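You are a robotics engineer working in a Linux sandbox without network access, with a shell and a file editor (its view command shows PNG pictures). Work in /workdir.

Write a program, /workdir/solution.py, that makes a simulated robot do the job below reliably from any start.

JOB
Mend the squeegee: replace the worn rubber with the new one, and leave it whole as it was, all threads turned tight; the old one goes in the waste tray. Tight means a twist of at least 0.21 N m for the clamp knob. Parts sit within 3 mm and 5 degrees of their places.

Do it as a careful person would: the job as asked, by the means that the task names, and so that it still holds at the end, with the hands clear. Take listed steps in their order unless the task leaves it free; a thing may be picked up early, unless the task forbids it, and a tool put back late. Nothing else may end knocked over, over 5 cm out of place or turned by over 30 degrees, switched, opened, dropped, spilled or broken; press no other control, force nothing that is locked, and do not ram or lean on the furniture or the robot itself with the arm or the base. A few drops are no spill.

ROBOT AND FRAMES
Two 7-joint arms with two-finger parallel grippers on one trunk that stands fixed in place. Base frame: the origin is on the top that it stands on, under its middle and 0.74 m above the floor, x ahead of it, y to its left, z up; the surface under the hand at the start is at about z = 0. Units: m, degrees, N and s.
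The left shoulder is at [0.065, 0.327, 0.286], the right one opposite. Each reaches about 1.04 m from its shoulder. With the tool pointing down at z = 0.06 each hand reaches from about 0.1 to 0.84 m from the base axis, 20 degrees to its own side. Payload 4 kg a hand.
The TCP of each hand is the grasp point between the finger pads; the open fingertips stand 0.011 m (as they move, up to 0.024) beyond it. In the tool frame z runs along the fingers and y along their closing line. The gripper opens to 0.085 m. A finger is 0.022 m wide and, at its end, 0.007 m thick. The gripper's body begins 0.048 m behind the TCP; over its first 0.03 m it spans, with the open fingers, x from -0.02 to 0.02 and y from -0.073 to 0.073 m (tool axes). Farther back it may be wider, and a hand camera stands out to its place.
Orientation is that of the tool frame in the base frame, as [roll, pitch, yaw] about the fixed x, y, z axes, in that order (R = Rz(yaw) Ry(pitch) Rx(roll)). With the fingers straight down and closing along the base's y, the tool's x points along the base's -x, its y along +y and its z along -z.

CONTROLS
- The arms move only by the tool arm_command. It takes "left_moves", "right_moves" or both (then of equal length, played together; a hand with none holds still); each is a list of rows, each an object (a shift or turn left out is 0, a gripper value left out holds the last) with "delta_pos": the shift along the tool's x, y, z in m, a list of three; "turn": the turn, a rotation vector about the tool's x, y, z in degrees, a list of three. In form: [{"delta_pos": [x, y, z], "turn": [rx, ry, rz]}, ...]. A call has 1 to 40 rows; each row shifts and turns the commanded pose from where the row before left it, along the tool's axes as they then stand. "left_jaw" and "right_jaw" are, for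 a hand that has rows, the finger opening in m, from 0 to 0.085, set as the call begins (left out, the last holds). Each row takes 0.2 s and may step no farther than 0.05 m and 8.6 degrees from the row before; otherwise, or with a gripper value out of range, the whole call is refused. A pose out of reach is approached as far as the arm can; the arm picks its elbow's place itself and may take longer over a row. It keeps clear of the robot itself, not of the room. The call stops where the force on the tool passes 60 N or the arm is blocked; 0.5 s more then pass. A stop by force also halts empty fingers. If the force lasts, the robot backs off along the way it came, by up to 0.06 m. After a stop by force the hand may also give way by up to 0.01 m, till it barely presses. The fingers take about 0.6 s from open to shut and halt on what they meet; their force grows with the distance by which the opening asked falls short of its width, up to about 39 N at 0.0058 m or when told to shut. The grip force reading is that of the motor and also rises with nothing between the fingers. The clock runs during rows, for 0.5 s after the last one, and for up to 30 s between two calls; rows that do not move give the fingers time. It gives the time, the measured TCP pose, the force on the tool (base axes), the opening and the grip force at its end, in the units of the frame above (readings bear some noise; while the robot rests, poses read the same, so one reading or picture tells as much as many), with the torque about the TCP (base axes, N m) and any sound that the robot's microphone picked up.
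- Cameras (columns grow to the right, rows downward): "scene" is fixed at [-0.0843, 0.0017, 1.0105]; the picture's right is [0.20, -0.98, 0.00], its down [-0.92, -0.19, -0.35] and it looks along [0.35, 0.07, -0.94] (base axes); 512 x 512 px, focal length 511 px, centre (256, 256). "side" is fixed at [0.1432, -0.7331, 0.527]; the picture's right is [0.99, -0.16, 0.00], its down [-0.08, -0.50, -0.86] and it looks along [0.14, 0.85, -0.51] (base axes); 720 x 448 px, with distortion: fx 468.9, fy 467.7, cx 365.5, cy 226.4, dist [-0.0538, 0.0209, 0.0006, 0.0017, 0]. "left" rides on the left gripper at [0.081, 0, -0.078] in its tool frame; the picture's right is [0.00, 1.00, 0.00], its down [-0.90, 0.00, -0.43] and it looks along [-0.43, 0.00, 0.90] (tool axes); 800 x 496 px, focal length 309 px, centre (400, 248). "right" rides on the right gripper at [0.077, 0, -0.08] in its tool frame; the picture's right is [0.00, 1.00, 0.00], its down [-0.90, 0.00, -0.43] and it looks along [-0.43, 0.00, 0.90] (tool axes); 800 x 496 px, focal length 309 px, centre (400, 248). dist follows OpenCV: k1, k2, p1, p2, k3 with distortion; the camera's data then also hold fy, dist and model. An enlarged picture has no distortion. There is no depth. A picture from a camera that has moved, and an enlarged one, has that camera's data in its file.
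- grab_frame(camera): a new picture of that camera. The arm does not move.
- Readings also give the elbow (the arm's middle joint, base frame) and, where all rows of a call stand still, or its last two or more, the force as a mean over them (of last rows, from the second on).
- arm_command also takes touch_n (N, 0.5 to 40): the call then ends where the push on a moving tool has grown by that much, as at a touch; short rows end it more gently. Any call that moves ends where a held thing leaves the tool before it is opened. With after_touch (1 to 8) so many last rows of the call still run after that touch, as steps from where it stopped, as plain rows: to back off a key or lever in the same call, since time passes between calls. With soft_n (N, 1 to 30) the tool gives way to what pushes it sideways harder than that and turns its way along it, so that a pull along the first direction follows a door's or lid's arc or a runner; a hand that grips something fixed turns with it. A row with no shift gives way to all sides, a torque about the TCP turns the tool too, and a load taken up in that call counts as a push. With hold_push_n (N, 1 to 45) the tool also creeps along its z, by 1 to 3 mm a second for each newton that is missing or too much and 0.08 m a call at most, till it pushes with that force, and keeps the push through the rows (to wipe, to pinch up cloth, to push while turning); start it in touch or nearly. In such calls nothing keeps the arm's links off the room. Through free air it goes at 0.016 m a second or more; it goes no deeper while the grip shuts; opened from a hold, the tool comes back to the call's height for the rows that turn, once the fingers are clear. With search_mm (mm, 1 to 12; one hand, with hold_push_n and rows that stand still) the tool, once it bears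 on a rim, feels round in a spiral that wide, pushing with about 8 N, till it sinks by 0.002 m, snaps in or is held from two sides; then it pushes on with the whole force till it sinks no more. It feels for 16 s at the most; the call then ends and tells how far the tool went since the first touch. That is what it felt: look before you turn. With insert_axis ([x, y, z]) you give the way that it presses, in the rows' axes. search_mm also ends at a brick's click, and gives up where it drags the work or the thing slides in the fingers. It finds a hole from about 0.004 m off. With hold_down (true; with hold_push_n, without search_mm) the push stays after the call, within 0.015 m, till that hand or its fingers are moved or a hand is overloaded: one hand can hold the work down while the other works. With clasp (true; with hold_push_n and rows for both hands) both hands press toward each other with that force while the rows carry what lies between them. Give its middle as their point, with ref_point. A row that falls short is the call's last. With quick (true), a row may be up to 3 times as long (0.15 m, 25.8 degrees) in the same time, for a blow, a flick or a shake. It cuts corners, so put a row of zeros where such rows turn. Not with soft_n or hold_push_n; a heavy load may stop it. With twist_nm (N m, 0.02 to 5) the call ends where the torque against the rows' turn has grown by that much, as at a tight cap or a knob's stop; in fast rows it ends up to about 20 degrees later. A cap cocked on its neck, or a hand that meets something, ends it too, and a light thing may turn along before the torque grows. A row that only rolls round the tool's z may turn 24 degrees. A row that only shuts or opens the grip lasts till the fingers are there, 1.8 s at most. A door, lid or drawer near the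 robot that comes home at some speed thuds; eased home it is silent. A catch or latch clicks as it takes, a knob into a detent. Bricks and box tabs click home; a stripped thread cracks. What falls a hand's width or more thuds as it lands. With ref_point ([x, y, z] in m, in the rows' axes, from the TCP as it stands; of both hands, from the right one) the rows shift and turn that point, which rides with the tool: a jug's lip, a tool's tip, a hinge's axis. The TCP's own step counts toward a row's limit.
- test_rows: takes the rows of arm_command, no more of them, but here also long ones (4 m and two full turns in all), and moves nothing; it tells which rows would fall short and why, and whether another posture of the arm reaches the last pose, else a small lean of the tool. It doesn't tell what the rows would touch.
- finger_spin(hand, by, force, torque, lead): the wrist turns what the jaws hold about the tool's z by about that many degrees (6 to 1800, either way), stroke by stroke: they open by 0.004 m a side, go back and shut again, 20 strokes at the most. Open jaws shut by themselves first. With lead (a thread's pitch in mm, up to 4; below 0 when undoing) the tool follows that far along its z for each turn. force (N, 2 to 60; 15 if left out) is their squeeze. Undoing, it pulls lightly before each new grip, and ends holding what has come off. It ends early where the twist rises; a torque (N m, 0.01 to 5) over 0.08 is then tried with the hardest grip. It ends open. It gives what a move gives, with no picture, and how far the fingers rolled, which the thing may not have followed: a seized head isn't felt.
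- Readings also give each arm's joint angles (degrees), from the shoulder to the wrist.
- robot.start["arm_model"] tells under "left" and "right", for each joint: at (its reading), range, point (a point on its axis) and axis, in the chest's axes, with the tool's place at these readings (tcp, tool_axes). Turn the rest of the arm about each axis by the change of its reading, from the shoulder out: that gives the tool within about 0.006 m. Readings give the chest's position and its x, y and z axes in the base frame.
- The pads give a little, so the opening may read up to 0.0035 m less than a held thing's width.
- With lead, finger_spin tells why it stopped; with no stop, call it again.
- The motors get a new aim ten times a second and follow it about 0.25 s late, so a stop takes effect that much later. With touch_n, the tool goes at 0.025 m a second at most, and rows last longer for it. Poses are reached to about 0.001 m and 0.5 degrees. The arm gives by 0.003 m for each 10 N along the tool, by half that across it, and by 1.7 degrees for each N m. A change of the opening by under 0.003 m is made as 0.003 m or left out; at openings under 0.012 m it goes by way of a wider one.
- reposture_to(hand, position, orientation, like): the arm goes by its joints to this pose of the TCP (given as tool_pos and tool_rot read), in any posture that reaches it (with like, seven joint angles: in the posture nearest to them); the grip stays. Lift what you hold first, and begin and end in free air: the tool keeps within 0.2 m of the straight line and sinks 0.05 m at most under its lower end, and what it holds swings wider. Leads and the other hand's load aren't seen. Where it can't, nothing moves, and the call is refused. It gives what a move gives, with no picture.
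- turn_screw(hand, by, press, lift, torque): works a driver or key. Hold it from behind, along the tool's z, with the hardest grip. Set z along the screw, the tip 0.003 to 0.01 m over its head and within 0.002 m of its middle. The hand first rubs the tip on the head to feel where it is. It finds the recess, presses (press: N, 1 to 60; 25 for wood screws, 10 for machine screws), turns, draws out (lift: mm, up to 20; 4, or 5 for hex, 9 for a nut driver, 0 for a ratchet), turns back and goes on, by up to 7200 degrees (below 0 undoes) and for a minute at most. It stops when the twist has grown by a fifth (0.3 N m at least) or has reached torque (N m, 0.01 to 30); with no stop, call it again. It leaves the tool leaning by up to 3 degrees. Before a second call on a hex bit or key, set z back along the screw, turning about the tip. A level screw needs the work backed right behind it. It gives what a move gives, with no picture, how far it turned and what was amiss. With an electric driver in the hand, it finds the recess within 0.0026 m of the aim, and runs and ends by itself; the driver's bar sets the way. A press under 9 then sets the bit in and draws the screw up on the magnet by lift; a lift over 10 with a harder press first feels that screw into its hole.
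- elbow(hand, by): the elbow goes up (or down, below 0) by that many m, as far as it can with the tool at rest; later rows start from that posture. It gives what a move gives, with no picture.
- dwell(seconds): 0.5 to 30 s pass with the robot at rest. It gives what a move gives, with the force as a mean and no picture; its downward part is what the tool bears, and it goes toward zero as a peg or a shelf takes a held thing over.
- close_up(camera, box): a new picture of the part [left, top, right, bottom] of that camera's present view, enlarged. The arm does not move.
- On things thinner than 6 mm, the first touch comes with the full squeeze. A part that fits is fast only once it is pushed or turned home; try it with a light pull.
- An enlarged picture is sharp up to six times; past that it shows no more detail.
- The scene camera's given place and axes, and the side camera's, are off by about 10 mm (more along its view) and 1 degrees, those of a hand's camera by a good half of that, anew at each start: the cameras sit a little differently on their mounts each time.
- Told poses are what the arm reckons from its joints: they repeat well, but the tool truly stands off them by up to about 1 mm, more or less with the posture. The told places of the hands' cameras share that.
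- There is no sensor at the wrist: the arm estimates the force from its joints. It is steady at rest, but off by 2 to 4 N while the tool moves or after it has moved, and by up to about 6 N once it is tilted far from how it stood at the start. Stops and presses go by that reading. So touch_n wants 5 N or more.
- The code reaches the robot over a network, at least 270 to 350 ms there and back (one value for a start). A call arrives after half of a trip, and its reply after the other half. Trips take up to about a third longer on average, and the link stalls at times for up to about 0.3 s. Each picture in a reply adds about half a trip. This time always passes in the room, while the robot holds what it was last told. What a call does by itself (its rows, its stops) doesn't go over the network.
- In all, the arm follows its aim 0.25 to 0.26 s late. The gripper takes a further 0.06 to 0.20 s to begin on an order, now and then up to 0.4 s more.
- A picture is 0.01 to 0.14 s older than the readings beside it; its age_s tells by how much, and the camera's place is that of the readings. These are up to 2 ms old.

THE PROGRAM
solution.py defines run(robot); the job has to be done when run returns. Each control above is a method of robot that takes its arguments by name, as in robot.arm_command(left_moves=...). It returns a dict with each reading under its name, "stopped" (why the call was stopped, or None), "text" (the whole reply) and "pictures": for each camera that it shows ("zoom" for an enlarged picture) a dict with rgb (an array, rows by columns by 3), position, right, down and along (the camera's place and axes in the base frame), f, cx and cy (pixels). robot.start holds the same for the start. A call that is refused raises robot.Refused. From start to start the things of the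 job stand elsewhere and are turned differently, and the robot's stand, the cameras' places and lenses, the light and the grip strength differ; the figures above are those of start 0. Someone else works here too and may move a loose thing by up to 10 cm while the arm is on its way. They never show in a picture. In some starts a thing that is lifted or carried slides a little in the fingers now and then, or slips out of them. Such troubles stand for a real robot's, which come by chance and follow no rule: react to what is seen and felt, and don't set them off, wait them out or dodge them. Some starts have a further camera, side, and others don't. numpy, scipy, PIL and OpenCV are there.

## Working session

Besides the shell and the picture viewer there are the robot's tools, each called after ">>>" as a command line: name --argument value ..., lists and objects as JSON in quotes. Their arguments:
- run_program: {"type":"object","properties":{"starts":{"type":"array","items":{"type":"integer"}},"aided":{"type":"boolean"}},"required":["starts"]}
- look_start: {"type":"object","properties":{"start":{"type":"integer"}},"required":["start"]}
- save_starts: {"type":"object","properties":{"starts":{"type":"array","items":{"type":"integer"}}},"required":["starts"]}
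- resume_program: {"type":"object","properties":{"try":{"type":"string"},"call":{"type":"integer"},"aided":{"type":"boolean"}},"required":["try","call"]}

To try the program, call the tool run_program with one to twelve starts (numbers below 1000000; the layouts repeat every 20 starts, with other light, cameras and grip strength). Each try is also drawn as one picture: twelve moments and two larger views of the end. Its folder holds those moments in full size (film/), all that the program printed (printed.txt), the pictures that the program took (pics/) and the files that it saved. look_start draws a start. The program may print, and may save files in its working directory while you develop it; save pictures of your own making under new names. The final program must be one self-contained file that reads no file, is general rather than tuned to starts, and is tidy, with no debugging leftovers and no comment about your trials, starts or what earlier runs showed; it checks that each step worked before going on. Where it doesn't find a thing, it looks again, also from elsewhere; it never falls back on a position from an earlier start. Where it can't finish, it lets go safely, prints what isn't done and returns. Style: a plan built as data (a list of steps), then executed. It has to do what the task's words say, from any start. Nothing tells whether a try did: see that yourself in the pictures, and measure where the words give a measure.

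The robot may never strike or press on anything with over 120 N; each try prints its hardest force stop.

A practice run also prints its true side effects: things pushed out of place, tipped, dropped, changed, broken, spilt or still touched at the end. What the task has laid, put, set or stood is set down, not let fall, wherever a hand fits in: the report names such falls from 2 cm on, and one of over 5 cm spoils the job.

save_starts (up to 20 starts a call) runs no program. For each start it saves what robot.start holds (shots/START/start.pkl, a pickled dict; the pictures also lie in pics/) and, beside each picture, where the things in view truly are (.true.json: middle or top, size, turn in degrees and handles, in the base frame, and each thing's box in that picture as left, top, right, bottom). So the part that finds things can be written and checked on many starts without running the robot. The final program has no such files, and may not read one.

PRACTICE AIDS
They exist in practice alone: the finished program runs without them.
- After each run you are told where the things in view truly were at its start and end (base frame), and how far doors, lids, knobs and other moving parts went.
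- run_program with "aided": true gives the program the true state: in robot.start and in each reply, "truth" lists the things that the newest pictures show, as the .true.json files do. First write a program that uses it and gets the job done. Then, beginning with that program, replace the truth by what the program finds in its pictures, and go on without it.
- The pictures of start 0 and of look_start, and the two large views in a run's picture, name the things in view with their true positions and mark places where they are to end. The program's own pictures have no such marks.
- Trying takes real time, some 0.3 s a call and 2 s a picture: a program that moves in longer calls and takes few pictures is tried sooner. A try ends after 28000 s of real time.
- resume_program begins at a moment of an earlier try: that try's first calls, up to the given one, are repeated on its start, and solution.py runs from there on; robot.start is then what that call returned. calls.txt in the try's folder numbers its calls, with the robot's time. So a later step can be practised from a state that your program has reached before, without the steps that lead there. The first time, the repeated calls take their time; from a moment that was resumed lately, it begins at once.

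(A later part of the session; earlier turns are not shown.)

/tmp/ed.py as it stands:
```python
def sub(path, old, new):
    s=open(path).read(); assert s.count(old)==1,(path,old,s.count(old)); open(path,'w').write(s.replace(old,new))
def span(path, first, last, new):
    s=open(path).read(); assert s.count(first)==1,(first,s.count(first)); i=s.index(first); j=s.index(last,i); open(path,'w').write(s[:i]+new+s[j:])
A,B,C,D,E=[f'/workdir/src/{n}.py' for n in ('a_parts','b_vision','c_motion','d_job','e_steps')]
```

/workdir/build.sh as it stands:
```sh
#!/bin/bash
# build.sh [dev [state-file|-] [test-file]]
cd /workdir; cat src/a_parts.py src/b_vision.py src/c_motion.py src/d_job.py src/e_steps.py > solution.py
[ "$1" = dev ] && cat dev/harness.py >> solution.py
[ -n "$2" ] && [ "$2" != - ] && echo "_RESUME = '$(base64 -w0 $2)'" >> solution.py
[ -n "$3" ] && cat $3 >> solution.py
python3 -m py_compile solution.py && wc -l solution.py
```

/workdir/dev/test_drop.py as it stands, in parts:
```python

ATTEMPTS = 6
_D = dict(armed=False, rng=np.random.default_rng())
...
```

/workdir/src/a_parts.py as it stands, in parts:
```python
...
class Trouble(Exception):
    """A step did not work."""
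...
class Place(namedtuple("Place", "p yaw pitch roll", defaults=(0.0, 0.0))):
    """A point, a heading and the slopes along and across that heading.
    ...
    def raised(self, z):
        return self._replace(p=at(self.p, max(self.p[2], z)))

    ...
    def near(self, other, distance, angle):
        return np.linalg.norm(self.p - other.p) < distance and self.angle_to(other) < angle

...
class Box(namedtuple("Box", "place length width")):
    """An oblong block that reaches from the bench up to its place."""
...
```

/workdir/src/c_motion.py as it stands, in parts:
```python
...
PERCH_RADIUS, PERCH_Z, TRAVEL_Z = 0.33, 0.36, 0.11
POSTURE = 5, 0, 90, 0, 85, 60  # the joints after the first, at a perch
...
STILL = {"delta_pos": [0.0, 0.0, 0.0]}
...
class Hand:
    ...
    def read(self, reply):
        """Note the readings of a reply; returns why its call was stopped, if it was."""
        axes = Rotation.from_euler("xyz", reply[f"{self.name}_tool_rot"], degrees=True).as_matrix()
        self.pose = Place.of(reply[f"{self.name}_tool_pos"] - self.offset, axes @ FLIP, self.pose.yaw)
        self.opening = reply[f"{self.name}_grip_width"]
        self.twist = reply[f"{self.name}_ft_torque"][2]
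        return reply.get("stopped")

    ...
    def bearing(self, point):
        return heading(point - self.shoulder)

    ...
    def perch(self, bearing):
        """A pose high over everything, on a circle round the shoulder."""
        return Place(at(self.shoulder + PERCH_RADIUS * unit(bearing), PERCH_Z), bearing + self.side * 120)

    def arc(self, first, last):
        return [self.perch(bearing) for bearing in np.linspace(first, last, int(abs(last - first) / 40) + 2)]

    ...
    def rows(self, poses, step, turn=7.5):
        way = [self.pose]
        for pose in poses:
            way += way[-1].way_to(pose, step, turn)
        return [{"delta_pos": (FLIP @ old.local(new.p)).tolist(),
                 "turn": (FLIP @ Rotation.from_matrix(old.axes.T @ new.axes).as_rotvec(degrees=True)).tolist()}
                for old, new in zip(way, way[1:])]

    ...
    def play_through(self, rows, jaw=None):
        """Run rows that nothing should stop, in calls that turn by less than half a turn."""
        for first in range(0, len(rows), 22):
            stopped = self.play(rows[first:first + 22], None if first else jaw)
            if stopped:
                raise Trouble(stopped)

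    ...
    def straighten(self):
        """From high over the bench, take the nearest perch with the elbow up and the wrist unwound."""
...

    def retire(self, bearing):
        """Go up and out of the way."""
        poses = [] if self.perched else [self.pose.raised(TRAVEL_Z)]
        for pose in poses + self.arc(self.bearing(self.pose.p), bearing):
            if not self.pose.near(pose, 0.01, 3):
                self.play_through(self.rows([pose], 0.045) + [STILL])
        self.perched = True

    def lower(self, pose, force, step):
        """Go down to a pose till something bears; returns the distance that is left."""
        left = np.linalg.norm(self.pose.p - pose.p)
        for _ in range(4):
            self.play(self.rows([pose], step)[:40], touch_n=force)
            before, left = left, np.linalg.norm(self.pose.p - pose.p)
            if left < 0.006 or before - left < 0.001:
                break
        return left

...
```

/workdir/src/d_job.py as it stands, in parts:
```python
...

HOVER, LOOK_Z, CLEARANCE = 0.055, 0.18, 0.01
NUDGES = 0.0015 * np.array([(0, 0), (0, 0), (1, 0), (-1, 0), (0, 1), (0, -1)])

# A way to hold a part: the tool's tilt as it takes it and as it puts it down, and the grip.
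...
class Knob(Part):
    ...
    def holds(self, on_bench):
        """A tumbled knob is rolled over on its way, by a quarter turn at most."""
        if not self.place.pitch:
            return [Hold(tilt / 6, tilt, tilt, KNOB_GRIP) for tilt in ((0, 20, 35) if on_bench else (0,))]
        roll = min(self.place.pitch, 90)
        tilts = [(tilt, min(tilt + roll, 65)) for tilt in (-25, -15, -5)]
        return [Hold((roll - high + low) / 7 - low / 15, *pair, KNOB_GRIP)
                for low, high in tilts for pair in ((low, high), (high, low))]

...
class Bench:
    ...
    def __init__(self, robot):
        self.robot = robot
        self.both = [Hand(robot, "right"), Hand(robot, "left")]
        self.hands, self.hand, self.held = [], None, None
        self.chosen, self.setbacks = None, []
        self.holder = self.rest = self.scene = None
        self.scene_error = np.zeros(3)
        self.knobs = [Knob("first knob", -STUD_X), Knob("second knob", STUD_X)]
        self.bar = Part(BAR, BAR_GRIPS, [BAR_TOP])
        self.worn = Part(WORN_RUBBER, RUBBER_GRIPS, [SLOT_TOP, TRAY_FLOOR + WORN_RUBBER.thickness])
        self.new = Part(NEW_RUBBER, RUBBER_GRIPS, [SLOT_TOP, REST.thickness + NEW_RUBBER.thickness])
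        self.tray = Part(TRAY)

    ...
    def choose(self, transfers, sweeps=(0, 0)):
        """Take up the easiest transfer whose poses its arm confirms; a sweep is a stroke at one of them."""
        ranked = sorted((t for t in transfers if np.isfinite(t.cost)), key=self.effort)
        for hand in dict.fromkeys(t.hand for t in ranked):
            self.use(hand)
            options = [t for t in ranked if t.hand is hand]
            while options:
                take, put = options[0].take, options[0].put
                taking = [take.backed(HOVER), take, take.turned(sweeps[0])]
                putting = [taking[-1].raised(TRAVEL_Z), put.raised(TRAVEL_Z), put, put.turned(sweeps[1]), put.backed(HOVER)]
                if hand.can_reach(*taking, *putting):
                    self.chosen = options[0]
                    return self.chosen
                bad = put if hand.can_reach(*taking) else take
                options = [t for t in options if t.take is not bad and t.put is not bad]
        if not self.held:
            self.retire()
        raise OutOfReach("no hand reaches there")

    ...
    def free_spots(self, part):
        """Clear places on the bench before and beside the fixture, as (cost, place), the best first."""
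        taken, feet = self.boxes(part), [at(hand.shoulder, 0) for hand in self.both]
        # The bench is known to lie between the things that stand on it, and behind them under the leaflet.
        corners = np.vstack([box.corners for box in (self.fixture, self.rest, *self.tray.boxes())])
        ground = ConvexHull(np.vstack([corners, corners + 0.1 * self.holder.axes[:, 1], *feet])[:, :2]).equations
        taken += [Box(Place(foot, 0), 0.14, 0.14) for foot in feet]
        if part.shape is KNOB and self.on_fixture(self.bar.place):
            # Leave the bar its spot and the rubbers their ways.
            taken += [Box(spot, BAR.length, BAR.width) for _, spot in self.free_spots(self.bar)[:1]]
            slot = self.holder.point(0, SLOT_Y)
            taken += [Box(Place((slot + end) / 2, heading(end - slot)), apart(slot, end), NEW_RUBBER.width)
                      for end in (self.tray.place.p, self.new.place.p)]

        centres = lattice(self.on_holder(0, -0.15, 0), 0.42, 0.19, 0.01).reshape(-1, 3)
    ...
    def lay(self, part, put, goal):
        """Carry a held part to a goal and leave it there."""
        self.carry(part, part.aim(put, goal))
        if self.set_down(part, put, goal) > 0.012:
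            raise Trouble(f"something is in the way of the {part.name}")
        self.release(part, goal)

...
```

```bash
cd /workdir; grep -v -E "settle|rolls|retired|state|touch$|finger_spin|test_rows" runs/027_start4/log.txt | grep -E "choose|DROP|##|lower" | sed -n '3,200p' | grep -B1 -A3 -E "65, 0\)|, -25, 0\)|, -15, 0\)" | cut -c1-170 | head -60
```

```text
[241 #116] ##    TEST drop
[251 #126]   choose left cost 3.5 ([245.0, 51.0, 26.0], 60, -25, 0) ([250.0, 126.0, 24.0], 60, 65, 0)
[271 #137]   lower [-0.7 -1.6  3.1] [-0.1 -0.1 -0.1] [71, 43, -3, 114, 29, 45, 22]
[286 #144]   lower [ 0.4 -0.4  4.7] [ 0.1 -0.1 -0.3] [-48, 91, -59, 123, 27, 37, 100]
[296 #153] ##    the first knob does not lie as expected
[301 #156]   choose left cost 3.1 ([236.0, 102.0, 33.0], 60, -25, 0) ([250.0, 126.0, 24.0], 60, 65, 0)
[321 #167]   lower [-0.3  0.2 -0.2] [0.3 0.3 0. ] [53, 43, -26, 123, 48, 48, 1]
[336 #174]   lower [-0.  -0.6  2.6] [0.2 0.1 0. ] [-52, 98, -65, 123, 41, 42, 86]
[340 #179]   choose left cost 2.8 ([379.0, -106.0, 66.0], 0, 0, 0) ([232.0, -190.0, 32.0], 120, 0, 0)
--
[1074 #661] ##    TEST drop
[1099 #692]   choose right cost 4.5 ([271.0, 136.0, 27.0], -180, -25, 0) ([261.0, 159.0, 24.0], -180, 65, 0)
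[1126 #704]   lower [1.8 0.6 4.5] [ 0.1  0.3 -0. ] [56, 56, 5, 78, -26, 65, -38]
[1143 #711]   lower [-0.1  0.8  4.5] [ 0.2  0.2 -0.2] [102, 67, 4, 93, 70, 67, -158]
[1154 #720] ##    the first knob does not lie as expected
[1159 #727]   choose right cost 3.8 ([289.0, 159.0, 32.0], -180, -25, 0) ([271.0, 169.0, 24.0], -180, 65, 0)
[1181 #738]   lower [-1.   0.3 -0.2] [0.  0.2 0.2] [33, 68, -48, 70, 24, 67, -75]
[1195 #745]   lower [0.6 0.4 4.1] [-0.  -0.2 -0. ] [97, 68, -1, 91, 74, 70, -157]
[1200 #750]   choose right cost 0.4 ([290.0, 170.0, 32.0], 0, 0, 0) ([378.0, 26.0, 72.0], 0, 0, 0)
--
[1416 #897] ##    TEST drop
[1441 #920]   choose left cost 4.3 ([301.0, -212.0, 27.0], 60, -25, 0) ([190.0, -175.0, 24.0], 60, 65, 0)
[1461 #932]   lower [-0.6 -1.3  3. ] [-0.1  0.3 -0. ] [68, 71, -23, 46, 38, 88, 32]
[1473 #937]   lower [-0.2  0.3  5. ] [-0.1  0.  -0.3] [4, 90, -60, 115, 47, -3, 56]
[1483 #946] ##    the second knob does not lie as expected
[1489 #949]   choose left cost 7.9 ([180.0, -193.0, 35.0], 59, -5, 0) ([190.0, -175.0, 24.0], 60, 65, 0)
[1507 #960]   lower [-0.4  0.7 -0.3] [-0.1 -0.   0.1] [61, 56, -33, 81, 36, 58, 15]
[1519 #966]   lower [-1.   0.1  4.7] [0.1 0.3 0.3] [5, 90, -59, 115, 62, -4, 41]
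[1530 #976]   choose left cost 0.3 ([250.0, 109.0, 32.0], 120, 0, 0) ([378.0, 26.0, 72.0], 120, 0, 0)
--
[1652 #1064] ##    TEST drop
[1677 #1087]   choose left cost 5.6 ([365.0, 256.0, 36.0], 48, -15, 0) ([329.0, 205.0, 24.0], 60, 65, 0)
[1697 #1098]   lower [-0.1 -0.6 -0.4] [-0.1  0.1  0.2] [9, 36, -24, 136, 80, 29, 28]
[1710 #1104]   lower [-0.3  0.2  4.1] [0.1 0.  0.1] [-54, 89, -60, 106, 21, 58, 109]
```

```bash
cd /workdir/dev; cat > /tmp/e1.py <<'EOF'
exec(open('/tmp/ed.py').read())
sub(D,'''        """A tumbled knob is rolled over on its way, by a quarter turn at most."""''','''        """A tumbled knob is rolled over on its way, as far as the hand can safely tilt."""''')
sub(D,'min(tilt + roll, 65)','min(tilt + roll, 47)')
sub(D,'if np.isfinite(t.cost)), key=self.effort)','if t.cost < HIGHEST_COST), key=self.effort)')
sub(D,'HOVER, LOOK_Z, CLEARANCE = 0.055, 0.18, 0.01\n','HOVER, LOOK_Z, CLEARANCE = 0.055, 0.18, 0.01\nHIGHEST_COST = 50\n')
sub(D,'self.chosen, self.setbacks = None, []','self.chosen, self.setbacks, self.blocked = None, [], []')
sub(D,'taken += [Box(Place(foot, 0), 0.14, 0.14) for foot in feet]','taken += self.blocked + [Box(Place(foot, 0), 0.14, 0.14) for foot in feet]')
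sub(D,'''> 0.012:
            raise Trouble(f"something is in''','''> 0.012:
            self.blocked.append(Box(goal, part.shape.length, part.shape.width))
            raise Trouble(f"something is in''')
sub(C,'''        self.twist = reply[''','''        self.joints = np.array(reply[f"{self.name}_joint angles"])
        self.twist = reply[''')
span(C,'    def retire(self, bearing):','    def lower(','''    def glide(self, poses):
        """Pass through poses in free air, as far as the arm can."""
        for pose in poses:
            if not self.pose.near(pose, 0.01, 3):
                self.play_through(self.rows([pose], 0.045) + [STILL])

    def retire(self, bearing):
        """Go up and out of the way, and straighten the arm if it has got twisted."""
        if not self.perched:
            self.glide([self.pose.raised(TRAVEL_Z), self.perch(self.bearing(self.pose.p))])
            if self.pose.p[2] > 0.25 and np.abs(self.joints[3:] - POSTURE[2:]).max() > 35:
                self.straighten()
        self.glide(self.arc(self.bearing(self.pose.p), bearing))
        self.perched = True

''')
EOF
python3 /tmp/e1.py; sed -i 's/^ATTEMPTS = 6/ATTEMPTS = 10/' test_drop.py; cd ..; grep -h retired runs/025*/log.txt runs/021*/log.txt | sed 's/.*retired//' | tr -d '[],' | awk '{print $5,$6,$7,$8}' | sort | uniq -c | sort -k2 -n | awk 'NR<4 || NR%8==0'; ./build.sh dev - dev/test_drop.py
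```

```text
      1 92 25 90 29
      1 93 0 83 60
      1 93 23 88 32
      1 93 39 101 10
      1 95 0 83 60
      1 96 1 83 60
      3 96 -1 84 62
1718 solution.py
```

>>> run_program --starts '[1,2,6,9,13,14]' --aided true

```text
start 1: the program ran to its end; ended at 1233 s after 782 calls; force stops 0; side effects: none; picture: runs/028_start1/film.png
truly, at the start (base frame, m): new rubber middle [0.316, 0.317, 0.019], turned -113.0 degrees; clamp bar middle [0.364, 0.01, 0.04], turned -90.0 degrees; clamp knob middle [0.378, 0.076, 0.045], turned -90.0 degrees; clamp knob middle [0.378, -0.056, 0.045], turned -90.0 degrees; worn rubber middle [0.34, 0.01, 0.025], turned -90.0 degrees; waste top [0.355, -0.339, 0.004], turned -109.0 degrees; squeegee leaflet middle [0.612, -0.05, 0.133], turned -101.0 degrees; squeegee holder middle [0.37, 0.01, 0.032], turned -90.0 degrees; waste tray middle [0.355, -0.339, 0.015], turned -109.0 degrees; ribbed rest middle [0.316, 0.317, 0.007], turned -113.0 degrees; carton middle [0.72, -0.45, 0.04], turned -85.0 degrees
truly, at the end (base frame, m): new rubber middle [0.34, 0.01, 0.025], turned -90.0 degrees; clamp bar middle [0.365, 0.01, 0.04], turned -90.0 degrees; clamp knob middle [0.203, 0.249, 0.013], turned -162.0 degrees; clamp knob middle [0.175, -0.056, 0.011], turned 86.0 degrees; worn rubber middle [0.355, -0.339, 0.009], turned -108.0 degrees; waste top [0.354, -0.339, 0.004], turned -109.0 degrees
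[237 s, step 4]    TEST drop
[416 s, step 5]    TEST drop
[506 s, step 6]    TEST drop
[591 s, step 7]    TEST drop
[696 s, step 8]    TEST drop
[756 s, step 9]    TEST drop
[834 s, step 10]    TEST drop
[908 s, step 11]    TEST drop
[983 s, step 12]    TEST drop
[1043 s, step 13]    TEST drop
[1097 s, step 14]    TEST drop
[1167 s, step 14]    the first knob does not lie as expected
[1216 s, step 14]    the first knob does not lie as expected
[1233 s, step 14]    no hand reaches there
[1233 s, step 14]    no hand reaches there
[1233 s, step 14]    no hand reaches there
[1233 s, step 14]    no hand reaches there
[1233 s, step 14]    no hand reaches there
[1233 s, step 14]    no hand reaches there
[1233 s, step 14]    no hand reaches there
[1233 s, step 14] Not done put_on
Traceback (most recent call last):
  File "solution.py", line 1675, in run
    elif _TEST: _TEST(Mending(robot))
                ~~~~~^^^^^^^^^^^^^^^^
  File "solution.py", line 1717, in _TEST
    _go(job, job.put_on, k); _go(job, job.clear_away, k)
    ~~~^^^^^^^^^^^^^^^^^^^^
  File "solution.py", line 1708, in _go
    print('Not done', action.__name__); job.retire(); raise SystemError('test failed')
                                                      ^^^^^^^^^^^^^^^^^^^^^^^^^^^^^^^^
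SystemError: test failed

real 1026 robot 1232.6

start 2: the program ran to its end; ended at 1320 s after 823 calls; force stops 0; side effects: none; picture: runs/028_start2/film.png
truly, at the start (base frame, m): new rubber middle [0.231, 0.309, 0.019], turned -112.0 degrees; clamp bar middle [0.314, 0.06, 0.04], turned -90.0 degrees; clamp knob middle [0.328, 0.126, 0.045], turned -90.0 degrees; clamp knob middle [0.328, -0.006, 0.045], turned -90.0 degrees; worn rubber middle [0.29, 0.06, 0.025], turned -90.0 degrees; waste top [0.391, -0.296, 0.004], turned -85.0 degrees; squeegee leaflet middle [0.543, 0.152, 0.133], turned -91.0 degrees; waste tray middle [0.391, -0.296, 0.015], turned -85.0 degrees; squeegee holder middle [0.32, 0.06, 0.032], turned -90.0 degrees; ribbed rest middle [0.231, 0.309, 0.007], turned -112.0 degrees
truly, at the end (base frame, m): new rubber middle [0.29, 0.06, 0.025], turned 90.0 degrees; clamp bar middle [0.315, 0.06, 0.04], turned -90.0 degrees; clamp knob middle [0.143, 0.075, 0.015], turned 120.0 degrees; clamp knob middle [0.134, 0.137, 0.013], turned 125.0 degrees; worn rubber middle [0.391, -0.294, 0.009], turned -85.0 degrees; waste top [0.391, -0.296, 0.004], turned -85.0 degrees
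[243 s, step 4]    TEST drop
[302 s, step 4]    the first knob does not lie as expected
[480 s, step 5]    TEST drop
[546 s, step 5]    the second knob does not lie as expected
[619 s, step 6]    TEST drop
[698 s, step 7]    TEST drop
[787 s, step 8]    TEST drop
[823 s, step 8]    what the hand held has slipped out
[921 s, step 9]    TEST drop
[978 s, step 10]    TEST drop
[1054 s, step 11]    TEST drop
[1109 s, step 12]    TEST drop
[1184 s, step 13]    TEST drop
[1264 s, step 14]    the first knob does not lie as expected
[1295 s, step 14]    TEST drop
[1320 s, step 14]    no hand reaches there
[1320 s, step 14]    no hand reaches there
[1320 s, step 14]    no hand reaches there
[1320 s, step 14]    no hand reaches there
[1320 s, step 14]    no hand reaches there
[1320 s, step 14]    no hand reaches there
[1320 s, step 14]    no hand reaches there
[1320 s, step 14]    no hand reaches there
[1320 s, step 14] Not done put_on
Traceback (most recent call last):
  File "solution.py", line 1675, in run
    elif _TEST: _TEST(Mending(robot))
                ~~~~~^^^^^^^^^^^^^^^^
  File "solution.py", line 1717, in _TEST
    _go(job, job.put_on, k); _go(job, job.clear_away, k)
    ~~~^^^^^^^^^^^^^^^^^^^^
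  File "solution.py", line 1708, in _go
    print('Not done', action.__name__); job.retire(); raise SystemError('test failed')
                                                      ^^^^^^^^^^^^^^^^^^^^^^^^^^^^^^^^
SystemError: test failed

real 1096 robot 1320.2

start 6: the program ran to its end; ended at 1920 s after 1211 calls; force stops 0; side effects: none; picture: runs/028_start6/film.png
truly, at the start (base frame, m): new rubber middle [0.287, 0.347, 0.019], turned -119.0 degrees; clamp bar middle [0.364, 0.06, 0.04], turned -90.0 degrees; clamp knob middle [0.378, 0.126, 0.045], turned -90.0 degrees; clamp knob middle [0.378, -0.006, 0.045], turned -90.0 degrees; worn rubber middle [0.34, 0.06, 0.025], turned -90.0 degrees; waste top [0.288, -0.287, 0.004], turned -117.0 degrees; squeegee holder middle [0.37, 0.06, 0.032], turned -90.0 degrees; squeegee leaflet middle [0.666, 0.08, 0.133], turned -76.0 degrees; ribbed rest middle [0.287, 0.347, 0.007], turned -119.0 degrees; waste tray middle [0.288, -0.287, 0.015], turned -117.0 degrees
truly, at the end (base frame, m): new rubber middle [0.34, 0.061, 0.025], turned -90.0 degrees; clamp bar middle [0.363, 0.06, 0.04], turned -90.0 degrees; clamp knob middle [0.177, 0.028, 0.011], turned -57.0 degrees; clamp knob middle [0.166, -0.045, 0.011], turned 74.0 degrees; worn rubber middle [0.288, -0.288, 0.009], turned -117.0 degrees; waste top [0.288, -0.287, 0.004], turned -117.0 degrees
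[248 s, step 4]    TEST drop
[453 s, step 5]    TEST drop
[480 s, step 5]    the second knob does not lie as expected
[533 s, step 5]    the fingers missed the second knob
[557 s, step 5]    the fingers missed the second knob
[603 s, step 5]    the fingers missed the second knob
[628 s, step 5]    the fingers missed the second knob
[734 s, step 6]    TEST drop
[794 s, step 7]    TEST drop
[865 s, step 8]    TEST drop
[949 s, step 9]    TEST drop
[1026 s, step 10]    TEST drop
[1087 s, step 11]    TEST drop
[1143 s, step 12]    TEST drop
[1200 s, step 13]    TEST drop
[1280 s, step 14]    TEST drop
[1412 s, step 15]    TEST drop
[1497 s, step 16]    TEST drop
[1562 s, step 17]    TEST drop
[1681 s, step 18]    TEST drop
[1788 s, step 19]    TEST drop
[1860 s, step 19]    the first knob does not lie as expected
real 1583 robot 1920.0

start 9: the program ran to its end; ended at 1028 s after 599 calls; force stops 0; side effects: none; picture: runs/028_start9/film.png
truly, at the start (base frame, m): new rubber middle [0.277, 0.278, 0.019], turned -104.0 degrees; clamp bar middle [0.364, 0.01, 0.04], turned -90.0 degrees; clamp knob middle [0.378, 0.076, 0.045], turned -90.0 degrees; clamp knob middle [0.378, -0.056, 0.045], turned -90.0 degrees; worn rubber middle [0.34, 0.01, 0.025], turned -90.0 degrees; waste top [0.258, -0.278, 0.004], turned -79.0 degrees; squeegee leaflet middle [0.573, 0.073, 0.133], turned -97.0 degrees; squeegee holder middle [0.37, 0.01, 0.032], turned -90.0 degrees; waste tray middle [0.258, -0.278, 0.015], turned -79.0 degrees; carton middle [0.72, -0.45, 0.04], turned -85.0 degrees; ribbed rest middle [0.277, 0.278, 0.007], turned -104.0 degrees
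truly, at the end (base frame, m): new rubber middle [0.277, 0.278, 0.019], turned -104.0 degrees; clamp bar middle [0.101, 0.144, 0.011], turned -91.0 degrees; clamp knob middle [0.196, 0.067, 0.011], turned -124.0 degrees; clamp knob middle [0.17, -0.003, 0.011], turned 45.0 degrees; worn rubber middle [0.115, -0.495, 0.023], turned -143.0 degrees; waste top [0.056, -0.496, 0.004], turned -144.0 degrees; waste tray middle [0.056, -0.496, 0.015], turned -144.0 degrees
[249 s, step 4]    TEST drop
[303 s, step 4]    the first knob does not lie as expected
[497 s, step 5]    TEST drop
[555 s, step 6]    TEST drop
[582 s, step 6]    something is in the way of the clamp bar
[687 s, step 7]    TEST drop
[752 s, step 7]    the waste tray does not lie as expected
[812 s, step 7]    the waste tray does not lie as expected
[848 s, step 7]    the worn rubber has slipped out
[863 s, step 7]    the waste tray does not lie as expected
[916 s, step 7]    the worn rubber has slipped out
[930 s, step 7]    the waste tray does not lie as expected
[965 s, step 7]    the worn rubber has slipped out
[978 s, step 7]    the waste tray does not lie as expected
[1014 s, step 7]    the worn rubber has slipped out
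[1024 s, step 7] Not done throw_out_worn
Traceback (most recent call last):
  File "solution.py", line 1675, in run
    elif _TEST: _TEST(Mending(robot))
                ~~~~~^^^^^^^^^^^^^^^^
  File "solution.py", line 1713, in _TEST
    _go(job, job.throw_out_worn); _go(job, job.seat, job.new, SLOT_Y, SLOT_TOP); _go(job, job.seat, job.bar, BAR_Y, BAR_TOP)
    ~~~^^^^^^^^^^^^^^^^^^^^^^^^^
  File "solution.py", line 1708, in _go
    print('Not done', action.__name__); job.retire(); raise SystemError('test failed')
                                                      ^^^^^^^^^^^^^^^^^^^^^^^^^^^^^^^^
SystemError: test failed

real 872 robot 1027.6

start 13: the program ran to its end; ended at 1401 s after 858 calls; force stops 0; side effects: none; picture: runs/028_start13/film.png
truly, at the start (base frame, m): new rubber middle [0.148, 0.202, 0.019], turned -96.0 degrees; clamp bar middle [0.264, -0.04, 0.04], turned -90.0 degrees; clamp knob middle [0.278, 0.026, 0.045], turned -90.0 degrees; clamp knob middle [0.278, -0.106, 0.045], turned -90.0 degrees; worn rubber middle [0.24, -0.04, 0.025], turned -90.0 degrees; waste top [0.267, -0.357, 0.004], turned -101.0 degrees; squeegee leaflet middle [0.513, 0.058, 0.133], turned -88.0 degrees; waste tray middle [0.267, -0.357, 0.015], turned -101.0 degrees; carton middle [0.62, -0.5, 0.04], turned -85.0 degrees; squeegee holder middle [0.27, -0.04, 0.032], turned -90.0 degrees; ribbed rest middle [0.148, 0.202, 0.007], turned -96.0 degrees
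truly, at the end (base frame, m): new rubber middle [0.241, -0.04, 0.025], turned -90.0 degrees; clamp bar middle [0.265, -0.041, 0.04], turned -90.0 degrees; clamp knob middle [0.132, -0.069, 0.015], turned -169.0 degrees; clamp knob middle [0.128, -0.028, 0.013], turned 2.0 degrees; worn rubber middle [0.268, -0.357, 0.009], turned -101.0 degrees; waste top [0.267, -0.358, 0.004], turned -101.0 degrees
[245 s, step 4]    TEST drop
[417 s, step 5]    TEST drop
[507 s, step 6]    TEST drop
[607 s, step 7]    TEST drop
[712 s, step 8]    TEST drop
[786 s, step 9]    TEST drop
[848 s, step 10]    TEST drop
[920 s, step 11]    TEST drop
[983 s, step 12]    TEST drop
[1059 s, step 13]    TEST drop
[1147 s, step 14]    TEST drop
[1188 s, step 14]    the fingers met something over the first knob
[1205 s, step 14]    the fingers met something over the first knob
[1222 s, step 14]    the fingers met something over the first knob
[1264 s, step 14]    the fingers met something over the first knob
[1288 s, step 14]    the fingers met something over the first knob
[1314 s, step 14]    the fingers met something over the first knob
[1360 s, step 14]    the fingers met something over the first knob
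[1379 s, step 14]    the first knob does not lie as expected
[1400 s, step 14]    no hand reaches there
[1400 s, step 14] Not done put_on
Traceback (most recent call last):
  File "solution.py", line 1675, in run
    elif _TEST: _TEST(Mending(robot))
                ~~~~~^^^^^^^^^^^^^^^^
  File "solution.py", line 1717, in _TEST
    _go(job, job.put_on, k); _go(job, job.clear_away, k)
    ~~~^^^^^^^^^^^^^^^^^^^^
  File "solution.py", line 1708, in _go
    print('Not done', action.__name__); job.retire(); raise SystemError('test failed')
                                                      ^^^^^^^^^^^^^^^^^^^^^^^^^^^^^^^^
SystemError: test failed

real 1137 robot 1400.5

start 14: the program ran to its end; ended at 1896 s after 1180 calls; force stops 0; side effects: none; picture: runs/028_start14/film.png
truly, at the start (base frame, m): new rubber middle [0.262, 0.215, 0.019], turned -80.0 degrees; clamp bar middle [0.214, -0.04, 0.04], turned -90.0 degrees; clamp knob middle [0.228, 0.026, 0.045], turned -90.0 degrees; clamp knob middle [0.228, -0.106, 0.045], turned -90.0 degrees; worn rubber middle [0.19, -0.04, 0.025], turned -90.0 degrees; waste top [0.244, -0.355, 0.004], turned -89.0 degrees; carton middle [0.57, -0.5, 0.04], turned -85.0 degrees; squeegee leaflet middle [0.454, -0.063, 0.133], turned -91.0 degrees; squeegee holder middle [0.22, -0.04, 0.032], turned -90.0 degrees; ribbed rest middle [0.262, 0.215, 0.007], turned -80.0 degrees; waste tray middle [0.244, -0.355, 0.015], turned -89.0 degrees
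truly, at the end (base frame, m): new rubber middle [0.19, -0.039, 0.025], turned -90.0 degrees; clamp bar middle [0.213, -0.039, 0.04], turned -90.0 degrees; clamp knob middle [0.098, 0.143, 0.011], turned -69.0 degrees; clamp knob middle [0.161, 0.162, 0.011], turned -60.0 degrees; worn rubber middle [0.244, -0.357, 0.009], turned -89.0 degrees; waste top [0.243, -0.357, 0.004], turned -89.0 degrees
[277 s, step 4]    TEST drop
[487 s, step 5]    TEST drop
[539 s, step 5]    the second knob does not lie as expected
[588 s, step 5]    the second knob does not lie as expected
[697 s, step 6]    TEST drop
[759 s, step 7]    TEST drop
[860 s, step 8]    TEST drop
[893 s, step 8]    the fingers missed the new rubber
[978 s, step 9]    TEST drop
[1055 s, step 10]    what the hand held has slipped out
[1114 s, step 11]    TEST drop
[1176 s, step 12]    TEST drop
[1235 s, step 13]    TEST drop
[1319 s, step 14]    TEST drop
[1415 s, step 15]    TEST drop
[1491 s, step 16]    TEST drop
[1594 s, step 17]    TEST drop
[1633 s, step 17]    the second knob does not lie as expected
[1664 s, step 17]    the second knob does not lie as expected
[1751 s, step 18]    TEST drop
[1813 s, step 19]    TEST drop
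real 1557 robot 1895.3
```

```bash
cd /workdir; grep -v -E "settle|rolls|retired|state|touch$|finger_spin|test_rows" runs/028_start9/log.txt | sed -n '/DROP clamp/,/Not done/p' | cut -c1-210 | head -90
```

```text
[552 #277] DROP clamp bar 3 13 [318.2  18.9  71.6]
[555 #279] ##    TEST drop
[560 #283]   sight clamp bar at [259.   12.7   5. ] ypr -96.0 0.0 0.0 ERR [ 0.  -0.3 -0.5] -0.0 tilt 0
[560 #284]   choose right cost 2.2 ([260.0, 21.0, 31.0], -96, 0, 0) ([170.0, 20.0, 31.0], -91, 0, 0)
[564 #287]   sight clamp bar at [259.2  12.8   5. ] ypr -96.0 0.0 0.0 ERR [ 0.2 -0.2 -0.5] -0.0 tilt 0
[568 #289]   lower [-0.  -0.5  0.3] [ 0.1 -0.1  0. ] [62, 38, 2, 114, -3, 28, 27]
[570 #292]   in hand w=0.014 [  8.4  -0.5 -26.9] [-0.1 -0.5 -0. ] clamp bar at [258.8  12.3   4.7] ypr -96.0 0.0 -0.0 ERR [-0.2 -0.7 -0.8] 0.0 tilt 0
[577 #296]   in hand w=0.014 [  8.3  -0.3 -26.5] [ 0.  -0.8 -0. ] clamp bar at [174.1  16.   25.8] ypr -90.6 -0.1 0.4 ERR [ 0.   0.  -0.7] -0.6 tilt 1
[582 #299]   lower [-1.8  0.7 24.3] [-0.   0.4 -0. ] [73, 32, 1, 122, -2, 25, 18]
[582 #299] ##    something is in the way of the clamp bar
[582 #300]   choose right cost 6.1 ([169.0, 21.0, 52.0], -91, 1, 0) ([102.0, 151.0, 32.0], -91, 1, 0)
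[588 #304]   in hand w=0.014 [  8.4  -0.5 -26.4] [-0.1 -1.1 -0. ] clamp bar at [101.6 142.3 110. ] ypr -90.8 -0.4 0.1 ERR [-0.4 -0.6 -0.5] 0.2 tilt 1
[604 #307]   lower [0.2 0.1 3.8] [ 0.3  0.1 -0. ] [86, 43, 1, 100, -1, 36, 6]
[608 #311]   sight clamp bar at [101.9 143.6   5. ] ypr -90.3 0.0 0.0 ERR [-0.1 -0.4 -0.5] -0.3 tilt 0
[612 #314]   choose right cost 5.3 ([102.0, 152.0, 33.0], -90, 10, 0) ([102.0, 151.0, 33.0], -91, 10, 0)
[617 #318]   sight clamp bar at [102.2 143.3   5. ] ypr -90.3 0.0 0.0 ERR [ 0.2 -0.7 -0.5] -0.3 tilt 0
[620 #320]   lower [ 0.2  0.2 -0.5] [ 0.  -0.2 -0.1] [84, 40, -1, 109, -1, 21, 7]
[623 #323]   in hand w=0.014 [ 12.6  -0.6 -25.8] [-0.2 -9.8  0. ] clamp bar at [102.  143.5   4.6] ypr -90.4 0.1 0.4 ERR [ 0.  -0.6 -0.9] -0.4 tilt 0
[628 #327]   in hand w=0.014 [ 12.8  -0.5 -25.7] [-0.1 -9.9  0. ] clamp bar at [102.  143.2  15. ] ypr -90.4 0.0 -0.1 ERR [-0.  -0.8 -0.5] -0.4 tilt 0
[631 #328]   lower [-0.  -0.1  3.7] [-0.2  0.1 -0.1] [84, 40, -1, 110, -1, 20, 6]
[635 #332]   sight clamp bar at [101.8 143.4   5. ] ypr -90.8 0.0 0.0 ERR [ 0.8 -0.6 -0.5] 0.2 tilt 0
[635 #332] STEP throw_out_worn 
[650 #340]   choose left cost 12.5 ([340.0, 2.0, 42.0], 89, 0, 0) ([261.0, -283.0, 26.0], 101, 0, 0)
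[664 #347]   sight waste tray at [ 258.5 -278.4   30. ] ypr -79.8 0.0 0.0 ERR [ 0.5 -0.4  0. ] -0.8 tilt 0
[670 #351]   sight worn rubber at [339.5   8.9  30. ] ypr -90.7 0.0 0.0 ERR [ 0.5 -1.1 -0. ] -0.7 tilt 0
[674 #353]   lower [ 0.9 -0.3 -0.1] [-0.1 -0.3  0. ] [48, 39, -3, 108, 4, 33, 38]
[677 #356]   in hand w=0.048 [  9.4  -0.  -12.7] [-180.3   -0.5   -0.1] worn rubber at [339.2  10.   29.5] ypr -91.0 -0.7 0.0 ERR [ 0.2 -0.1 -0.5] -1.0 tilt 0
[683 #358] DROP worn rubber 15 20 [ 279.7 -216.7   63.3]
[687 #360] ##    TEST drop
[697 #369]   sight worn rubber at [ 278.2 -213.5   27.9] ypr -82.8 9.3 0.9 ASKEW ERR [ 0.2  0.3 -1. ] -0.8 tilt 9
[697 #370]   choose left cost 12.1 ([279.0, -223.0, 39.0], 97, -9, -1) ([260.0, -286.0, 26.0], 100, 0, 0)
[700 #373]   spot waste tray at [ 258.  -278.7   30. ] ypr -79.8 -0.0 -0.0 ASKEW ERR [0.  0.3 0. ] -0.8 tilt 0
[700 #373]   sight waste tray at [ 258.  -278.7   30. ] ypr -79.8 -0.0 -0.0 ASKEW ERR [0.  0.3 0. ] -0.8 tilt 0
[711 #382]   sight worn rubber at [ 277.6 -213.3   28.4] ypr -82.7 8.9 -0.2 ASKEW ERR [-0.6  0.5 -0.6] -0.7 tilt 9
[716 #384]   lower [ 0.2  0.6 -1.4] [-0.2 -0.1  0.2] [70, 61, 1, 59, 1, 69, 13]
[724 #388]   in hand w=0.0512 [  7.1   1.8 -18.1] [-179.9    0.1   -0. ] worn rubber at [ 276.5 -213.7   20.1] ypr -82.4 8.9 -0.2 ASKEW ERR [-0.6  1.1 -8.8] -0.4 tilt 9
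[731 #392]   in hand w=0.0508 [  7.    1.7 -16.9] [-180.5   -0.1   -0. ] worn rubber at [ 257.5 -279.    50.3] ypr -80.4 -0.1 0.2 ASKEW ERR [-0.5  0.  -7.7] -0.4 tilt 0
[739 #395]   lower [ 0.6 -0.1 10.2] [-0.1 -0.   0.3] [72, 61, 0, 56, 0, 63, 8]
[749 #404]   sight worn rubber at [ 257.4 -279.6   27.6] ypr -80.3 8.9 1.3 ASKEW ERR [-0.6  0.2 -1.3] -1.3 tilt 9
[752 #407]   spot waste tray at [ 228.1 -322.4   30. ] ypr -79.8 -0.0 -0.0 ASKEW ERR [-3.9 21.6  0. ] -0.8 tilt 0
[752 #407]   sight waste tray at [ 228.1 -322.4   30. ] ypr -79.8 -0.0 -0.0 ASKEW ERR [-3.9 21.6  0. ] -0.8 tilt 0
[752 #407] ##    the waste tray does not lie as expected
[755 #410]   choose left cost 13.3 ([259.0, -290.0, 40.0], 100, 1, -1) ([230.0, -330.0, 28.0], 100, 10, 0)
[758 #413]   sight waste tray at [ 232.9 -343.7   30. ] ypr -80.0 0.0 0.0 ERR [0.9 0.3 0. ] -1.0 tilt 0
[769 #422]   sight worn rubber at [ 257.7 -279.4   27.6] ypr -80.3 8.9 1.3 ASKEW ERR [-0.4  0.4 -1.3] -1.3 tilt 9
[774 #424]   lower [-0.7  0.3  0.6] [ 0.1  0.  -0.4] [73, 61, 0, 58, 1, 60, 7]
[782 #428]   in hand w=0.0512 [  8.6   2.  -19.9] [-180.5   11.3   -0. ] worn rubber at [ 256.7 -281.7   19.3] ypr -80.6 10.2 1.2 ASKEW ERR [-0.3 -0.8 -9.6] -0.6 tilt 9
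[789 #432]   in hand w=0.0508 [  8.8   1.8 -18.3] [-180.6   10.9   -0. ] worn rubber at [ 233.  -343.5   51.4] ypr -80.1 -0.4 0.3 ASKEW ERR [ 0.1 -2.5 -7.6] -0.1 tilt 1
[799 #436]   lower [-0.1  0.3  9.8] [ 0.1 -0.5  0.3] [74, 61, -2, 57, 0, 52, 4]
[809 #446]   sight worn rubber at [ 231.  -339.5   29.8] ypr -80.6 5.6 1.1 ASKEW ERR [-1.   3.   0.8] -1.6 tilt 9
[812 #449]   spot waste tray at [ 204.8 -398.4   30. ] ypr -79.8 -0.0 -0.0 ASKEW ERR [-1.2  6.6  0. ] -0.8 tilt 0
[812 #449]   sight waste tray at [ 204.8 -398.4   30. ] ypr -79.8 -0.0 -0.0 ASKEW ERR [-1.2  6.6  0. ] -0.8 tilt 0
[812 #449] ##    the waste tray does not lie as expected
[815 #452]   choose left cost 17.4 ([232.0, -349.0, 43.0], 99, 4, -1) ([206.0, -406.0, 28.0], 100, 10, 0)
[819 #455]   sight waste tray at [ 206.9 -405.8   30. ] ypr -80.1 0.0 0.0 ERR [ 0.9 -0.8  0. ] -1.1 tilt 0
[830 #465]   sight worn rubber at [ 230.9 -340.3   30. ] ypr -80.7 6.4 0.9 ASKEW ERR [-1.1  2.2  1.1] -1.7 tilt 9
[834 #467]   lower [-0.2  0.5 -0.2] [-0.   0.  -0.4] [76, 67, -2, 44, 3, 66, 4]
[843 #471]   in hand w=0.0512 [  6.7   2.1 -22. ] [-180.3   14.    -0. ] worn rubber at [ 230.  -345.    18.8] ypr -80.9 10.3 1.1 ASKEW ERR [ -0.1  -1.1 -10.1] -0.9 tilt 9
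[848 #473] ##    the worn rubber has slipped out
[860 #483]   sight worn rubber at [ 218.6 -392.9   27.9] ypr -88.8 7.3 -0.6 ASKEW ERR [ 0.5  1.8 -1. ] -0.8 tilt 9
[860 #484]   choose left cost 18.8 ([219.0, -403.0, 41.0], 91, 13, 1) ([208.0, -414.0, 29.0], 100, 20, 0)
[863 #487]   sight waste tray at [ 185.5 -450.1   30. ] ypr -88.6 0.0 0.0 ERR [ 0.5  0.9 -0. ] -0.6 tilt 0
[863 #487] ##    the waste tray does not lie as expected
[868 #490]   > arm_command left hand out of reach, approached as far as the arm can: row 3 (row 3: the arm would meet the other arm; short by 0.026 m and 4.0 degrees)
[869 #491]   > arm_command left hand out of reach, approached as far as the arm can: row 1 (row 1: the arm would meet the other arm; short by 0.04 m and 5.0 degrees)
[879 #496]   choose right cost 17.0 ([219.0, -387.0, 44.0], -89, 35, -1) ([185.0, -442.0, 29.0], -89, 28, 0)
[886 #500]   sight waste tray at [ 185.2 -450.4   30. ] ypr -88.1 0.0 0.0 ERR [ 0.2  0.6 -0. ] -0.1 tilt 0
[897 #509]   sight worn rubber at [ 218.7 -394.8   27.2] ypr -88.2 8.8 0.6 ASKEW ERR [ 0.7 -0.  -1.7] -0.2 tilt 9
[902 #511]   lower [ 0.4 -0.6 -0.2] [-0.1 -0.1 -0.1] [-74, 45, -23, 136, -9, 32, 153]
[910 #515]   in hand w=0.0508 [ 13.3  -1.6 -15.6] [ -0.2 -28.3   0.2] worn rubber at [ 217.6 -389.6   20.9] ypr -88.6 8.6 0.8 ASKEW ERR [ 0.6  5.2 -8.1] -0.6 tilt 9
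[916 #517] ##    the worn rubber has slipped out
[927 #526]   sight worn rubber at [ 195.9 -433.6   26.7] ypr -106.4 8.4 0.3 ASKEW ERR [ 1.2  0.  -2.3] -0.4 tilt 9
[927 #527]   choose right cost 17.1 ([197.0, -428.0, 42.0], -106, 36, 0) ([185.0, -442.0, 29.0], -88, 28, 0)
[930 #530]   sight waste tray at [ 148.5 -472.7   30. ] ypr -107.3 0.0 0.0 ERR [ 0.5  0.3 -0. ] -0.3 tilt 0
[930 #530] ##    the waste tray does not lie as expected
[933 #533]   choose right cost 17.8 ([186.0, -469.0, 36.0], -106, 28, 0) ([138.0, -506.0, 29.0], -107, 20, 0)
[936 #536]   sight waste tray at [ 148.7 -473.1   30. ] ypr -107.2 0.0 0.0 ERR [ 0.7 -0.1  0. ] -0.2 tilt 0
[947 #545]   sight worn rubber at [ 196.1 -433.4   27.2] ypr -106.3 8.4 0.2 ASKEW ERR [ 1.3  0.3 -1.7] -0.3 tilt 9
[952 #547]   lower [-0.6 -0.2  0.6] [0.2 0.1 0. ] [-88, 40, -19, 136, -8, 29, 152]
[960 #551]   in hand w=0.0508 [-28.3   0.5 -24.7] [ -0.2 -19.8   0. ] worn rubber at [ 196.2 -433.4   27.1] ypr -106.2 8.4 0.0 ASKEW ERR [ 2.4  0.3 -1.8] -0.2 tilt 9
[965 #553] ##    the worn rubber has slipped out
[975 #562]   sight worn rubber at [ 157.9 -471.5   26.7] ypr -123.2 8.2 0.1 ASKEW ERR [ 1.3  0.1 -2.3] -0.2 tilt 8
[975 #563]   choose right cost 17.9 ([138.0, -502.0, 36.0], -123, 28, 0) ([138.0, -507.0, 29.0], -107, 20, 0)
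[978 #566]   sight waste tray at [ 101.6 -496.1   30. ] ypr -122.4 0.0 0.0 ERR [0.6 0.9 0. ] -0.4 tilt 0
[978 #566] ##    the waste tray does not lie as expected
[982 #569]   choose right cost 16.6 ([161.0, -467.0, 42.0], -123, 36, 0) ([106.0, -489.0, 29.0], -122, 28, 0)
[985 #572]   sight waste tray at [ 101.5 -496.4   30. ] ypr -122.4 0.0 0.0 ERR [0.5 0.6 0. ] -0.4 tilt 0
[996 #581]   sight worn rubber at [ 157.7 -471.3   27. ] ypr -123.2 8.1 0.1 ASKEW ERR [ 1.1  0.3 -1.9] -0.2 tilt 8
[1000 #583]   lower [ 0.6 -0.3  0.3] [ 0.1 -0.5 -0.1] [-106, 44, -22, 137, -11, 31, 153]
[1008 #587]   in hand w=0.0508 [ 15.7  -1.7 -15.6] [  0.2 -25.6  -0.2] worn rubber at [ 158.9 -468.2   19.7] ypr -123.0 10.1 -0.1 ASKEW ERR [ 2.4  3.5 -8.2] 0.0 tilt 8
```

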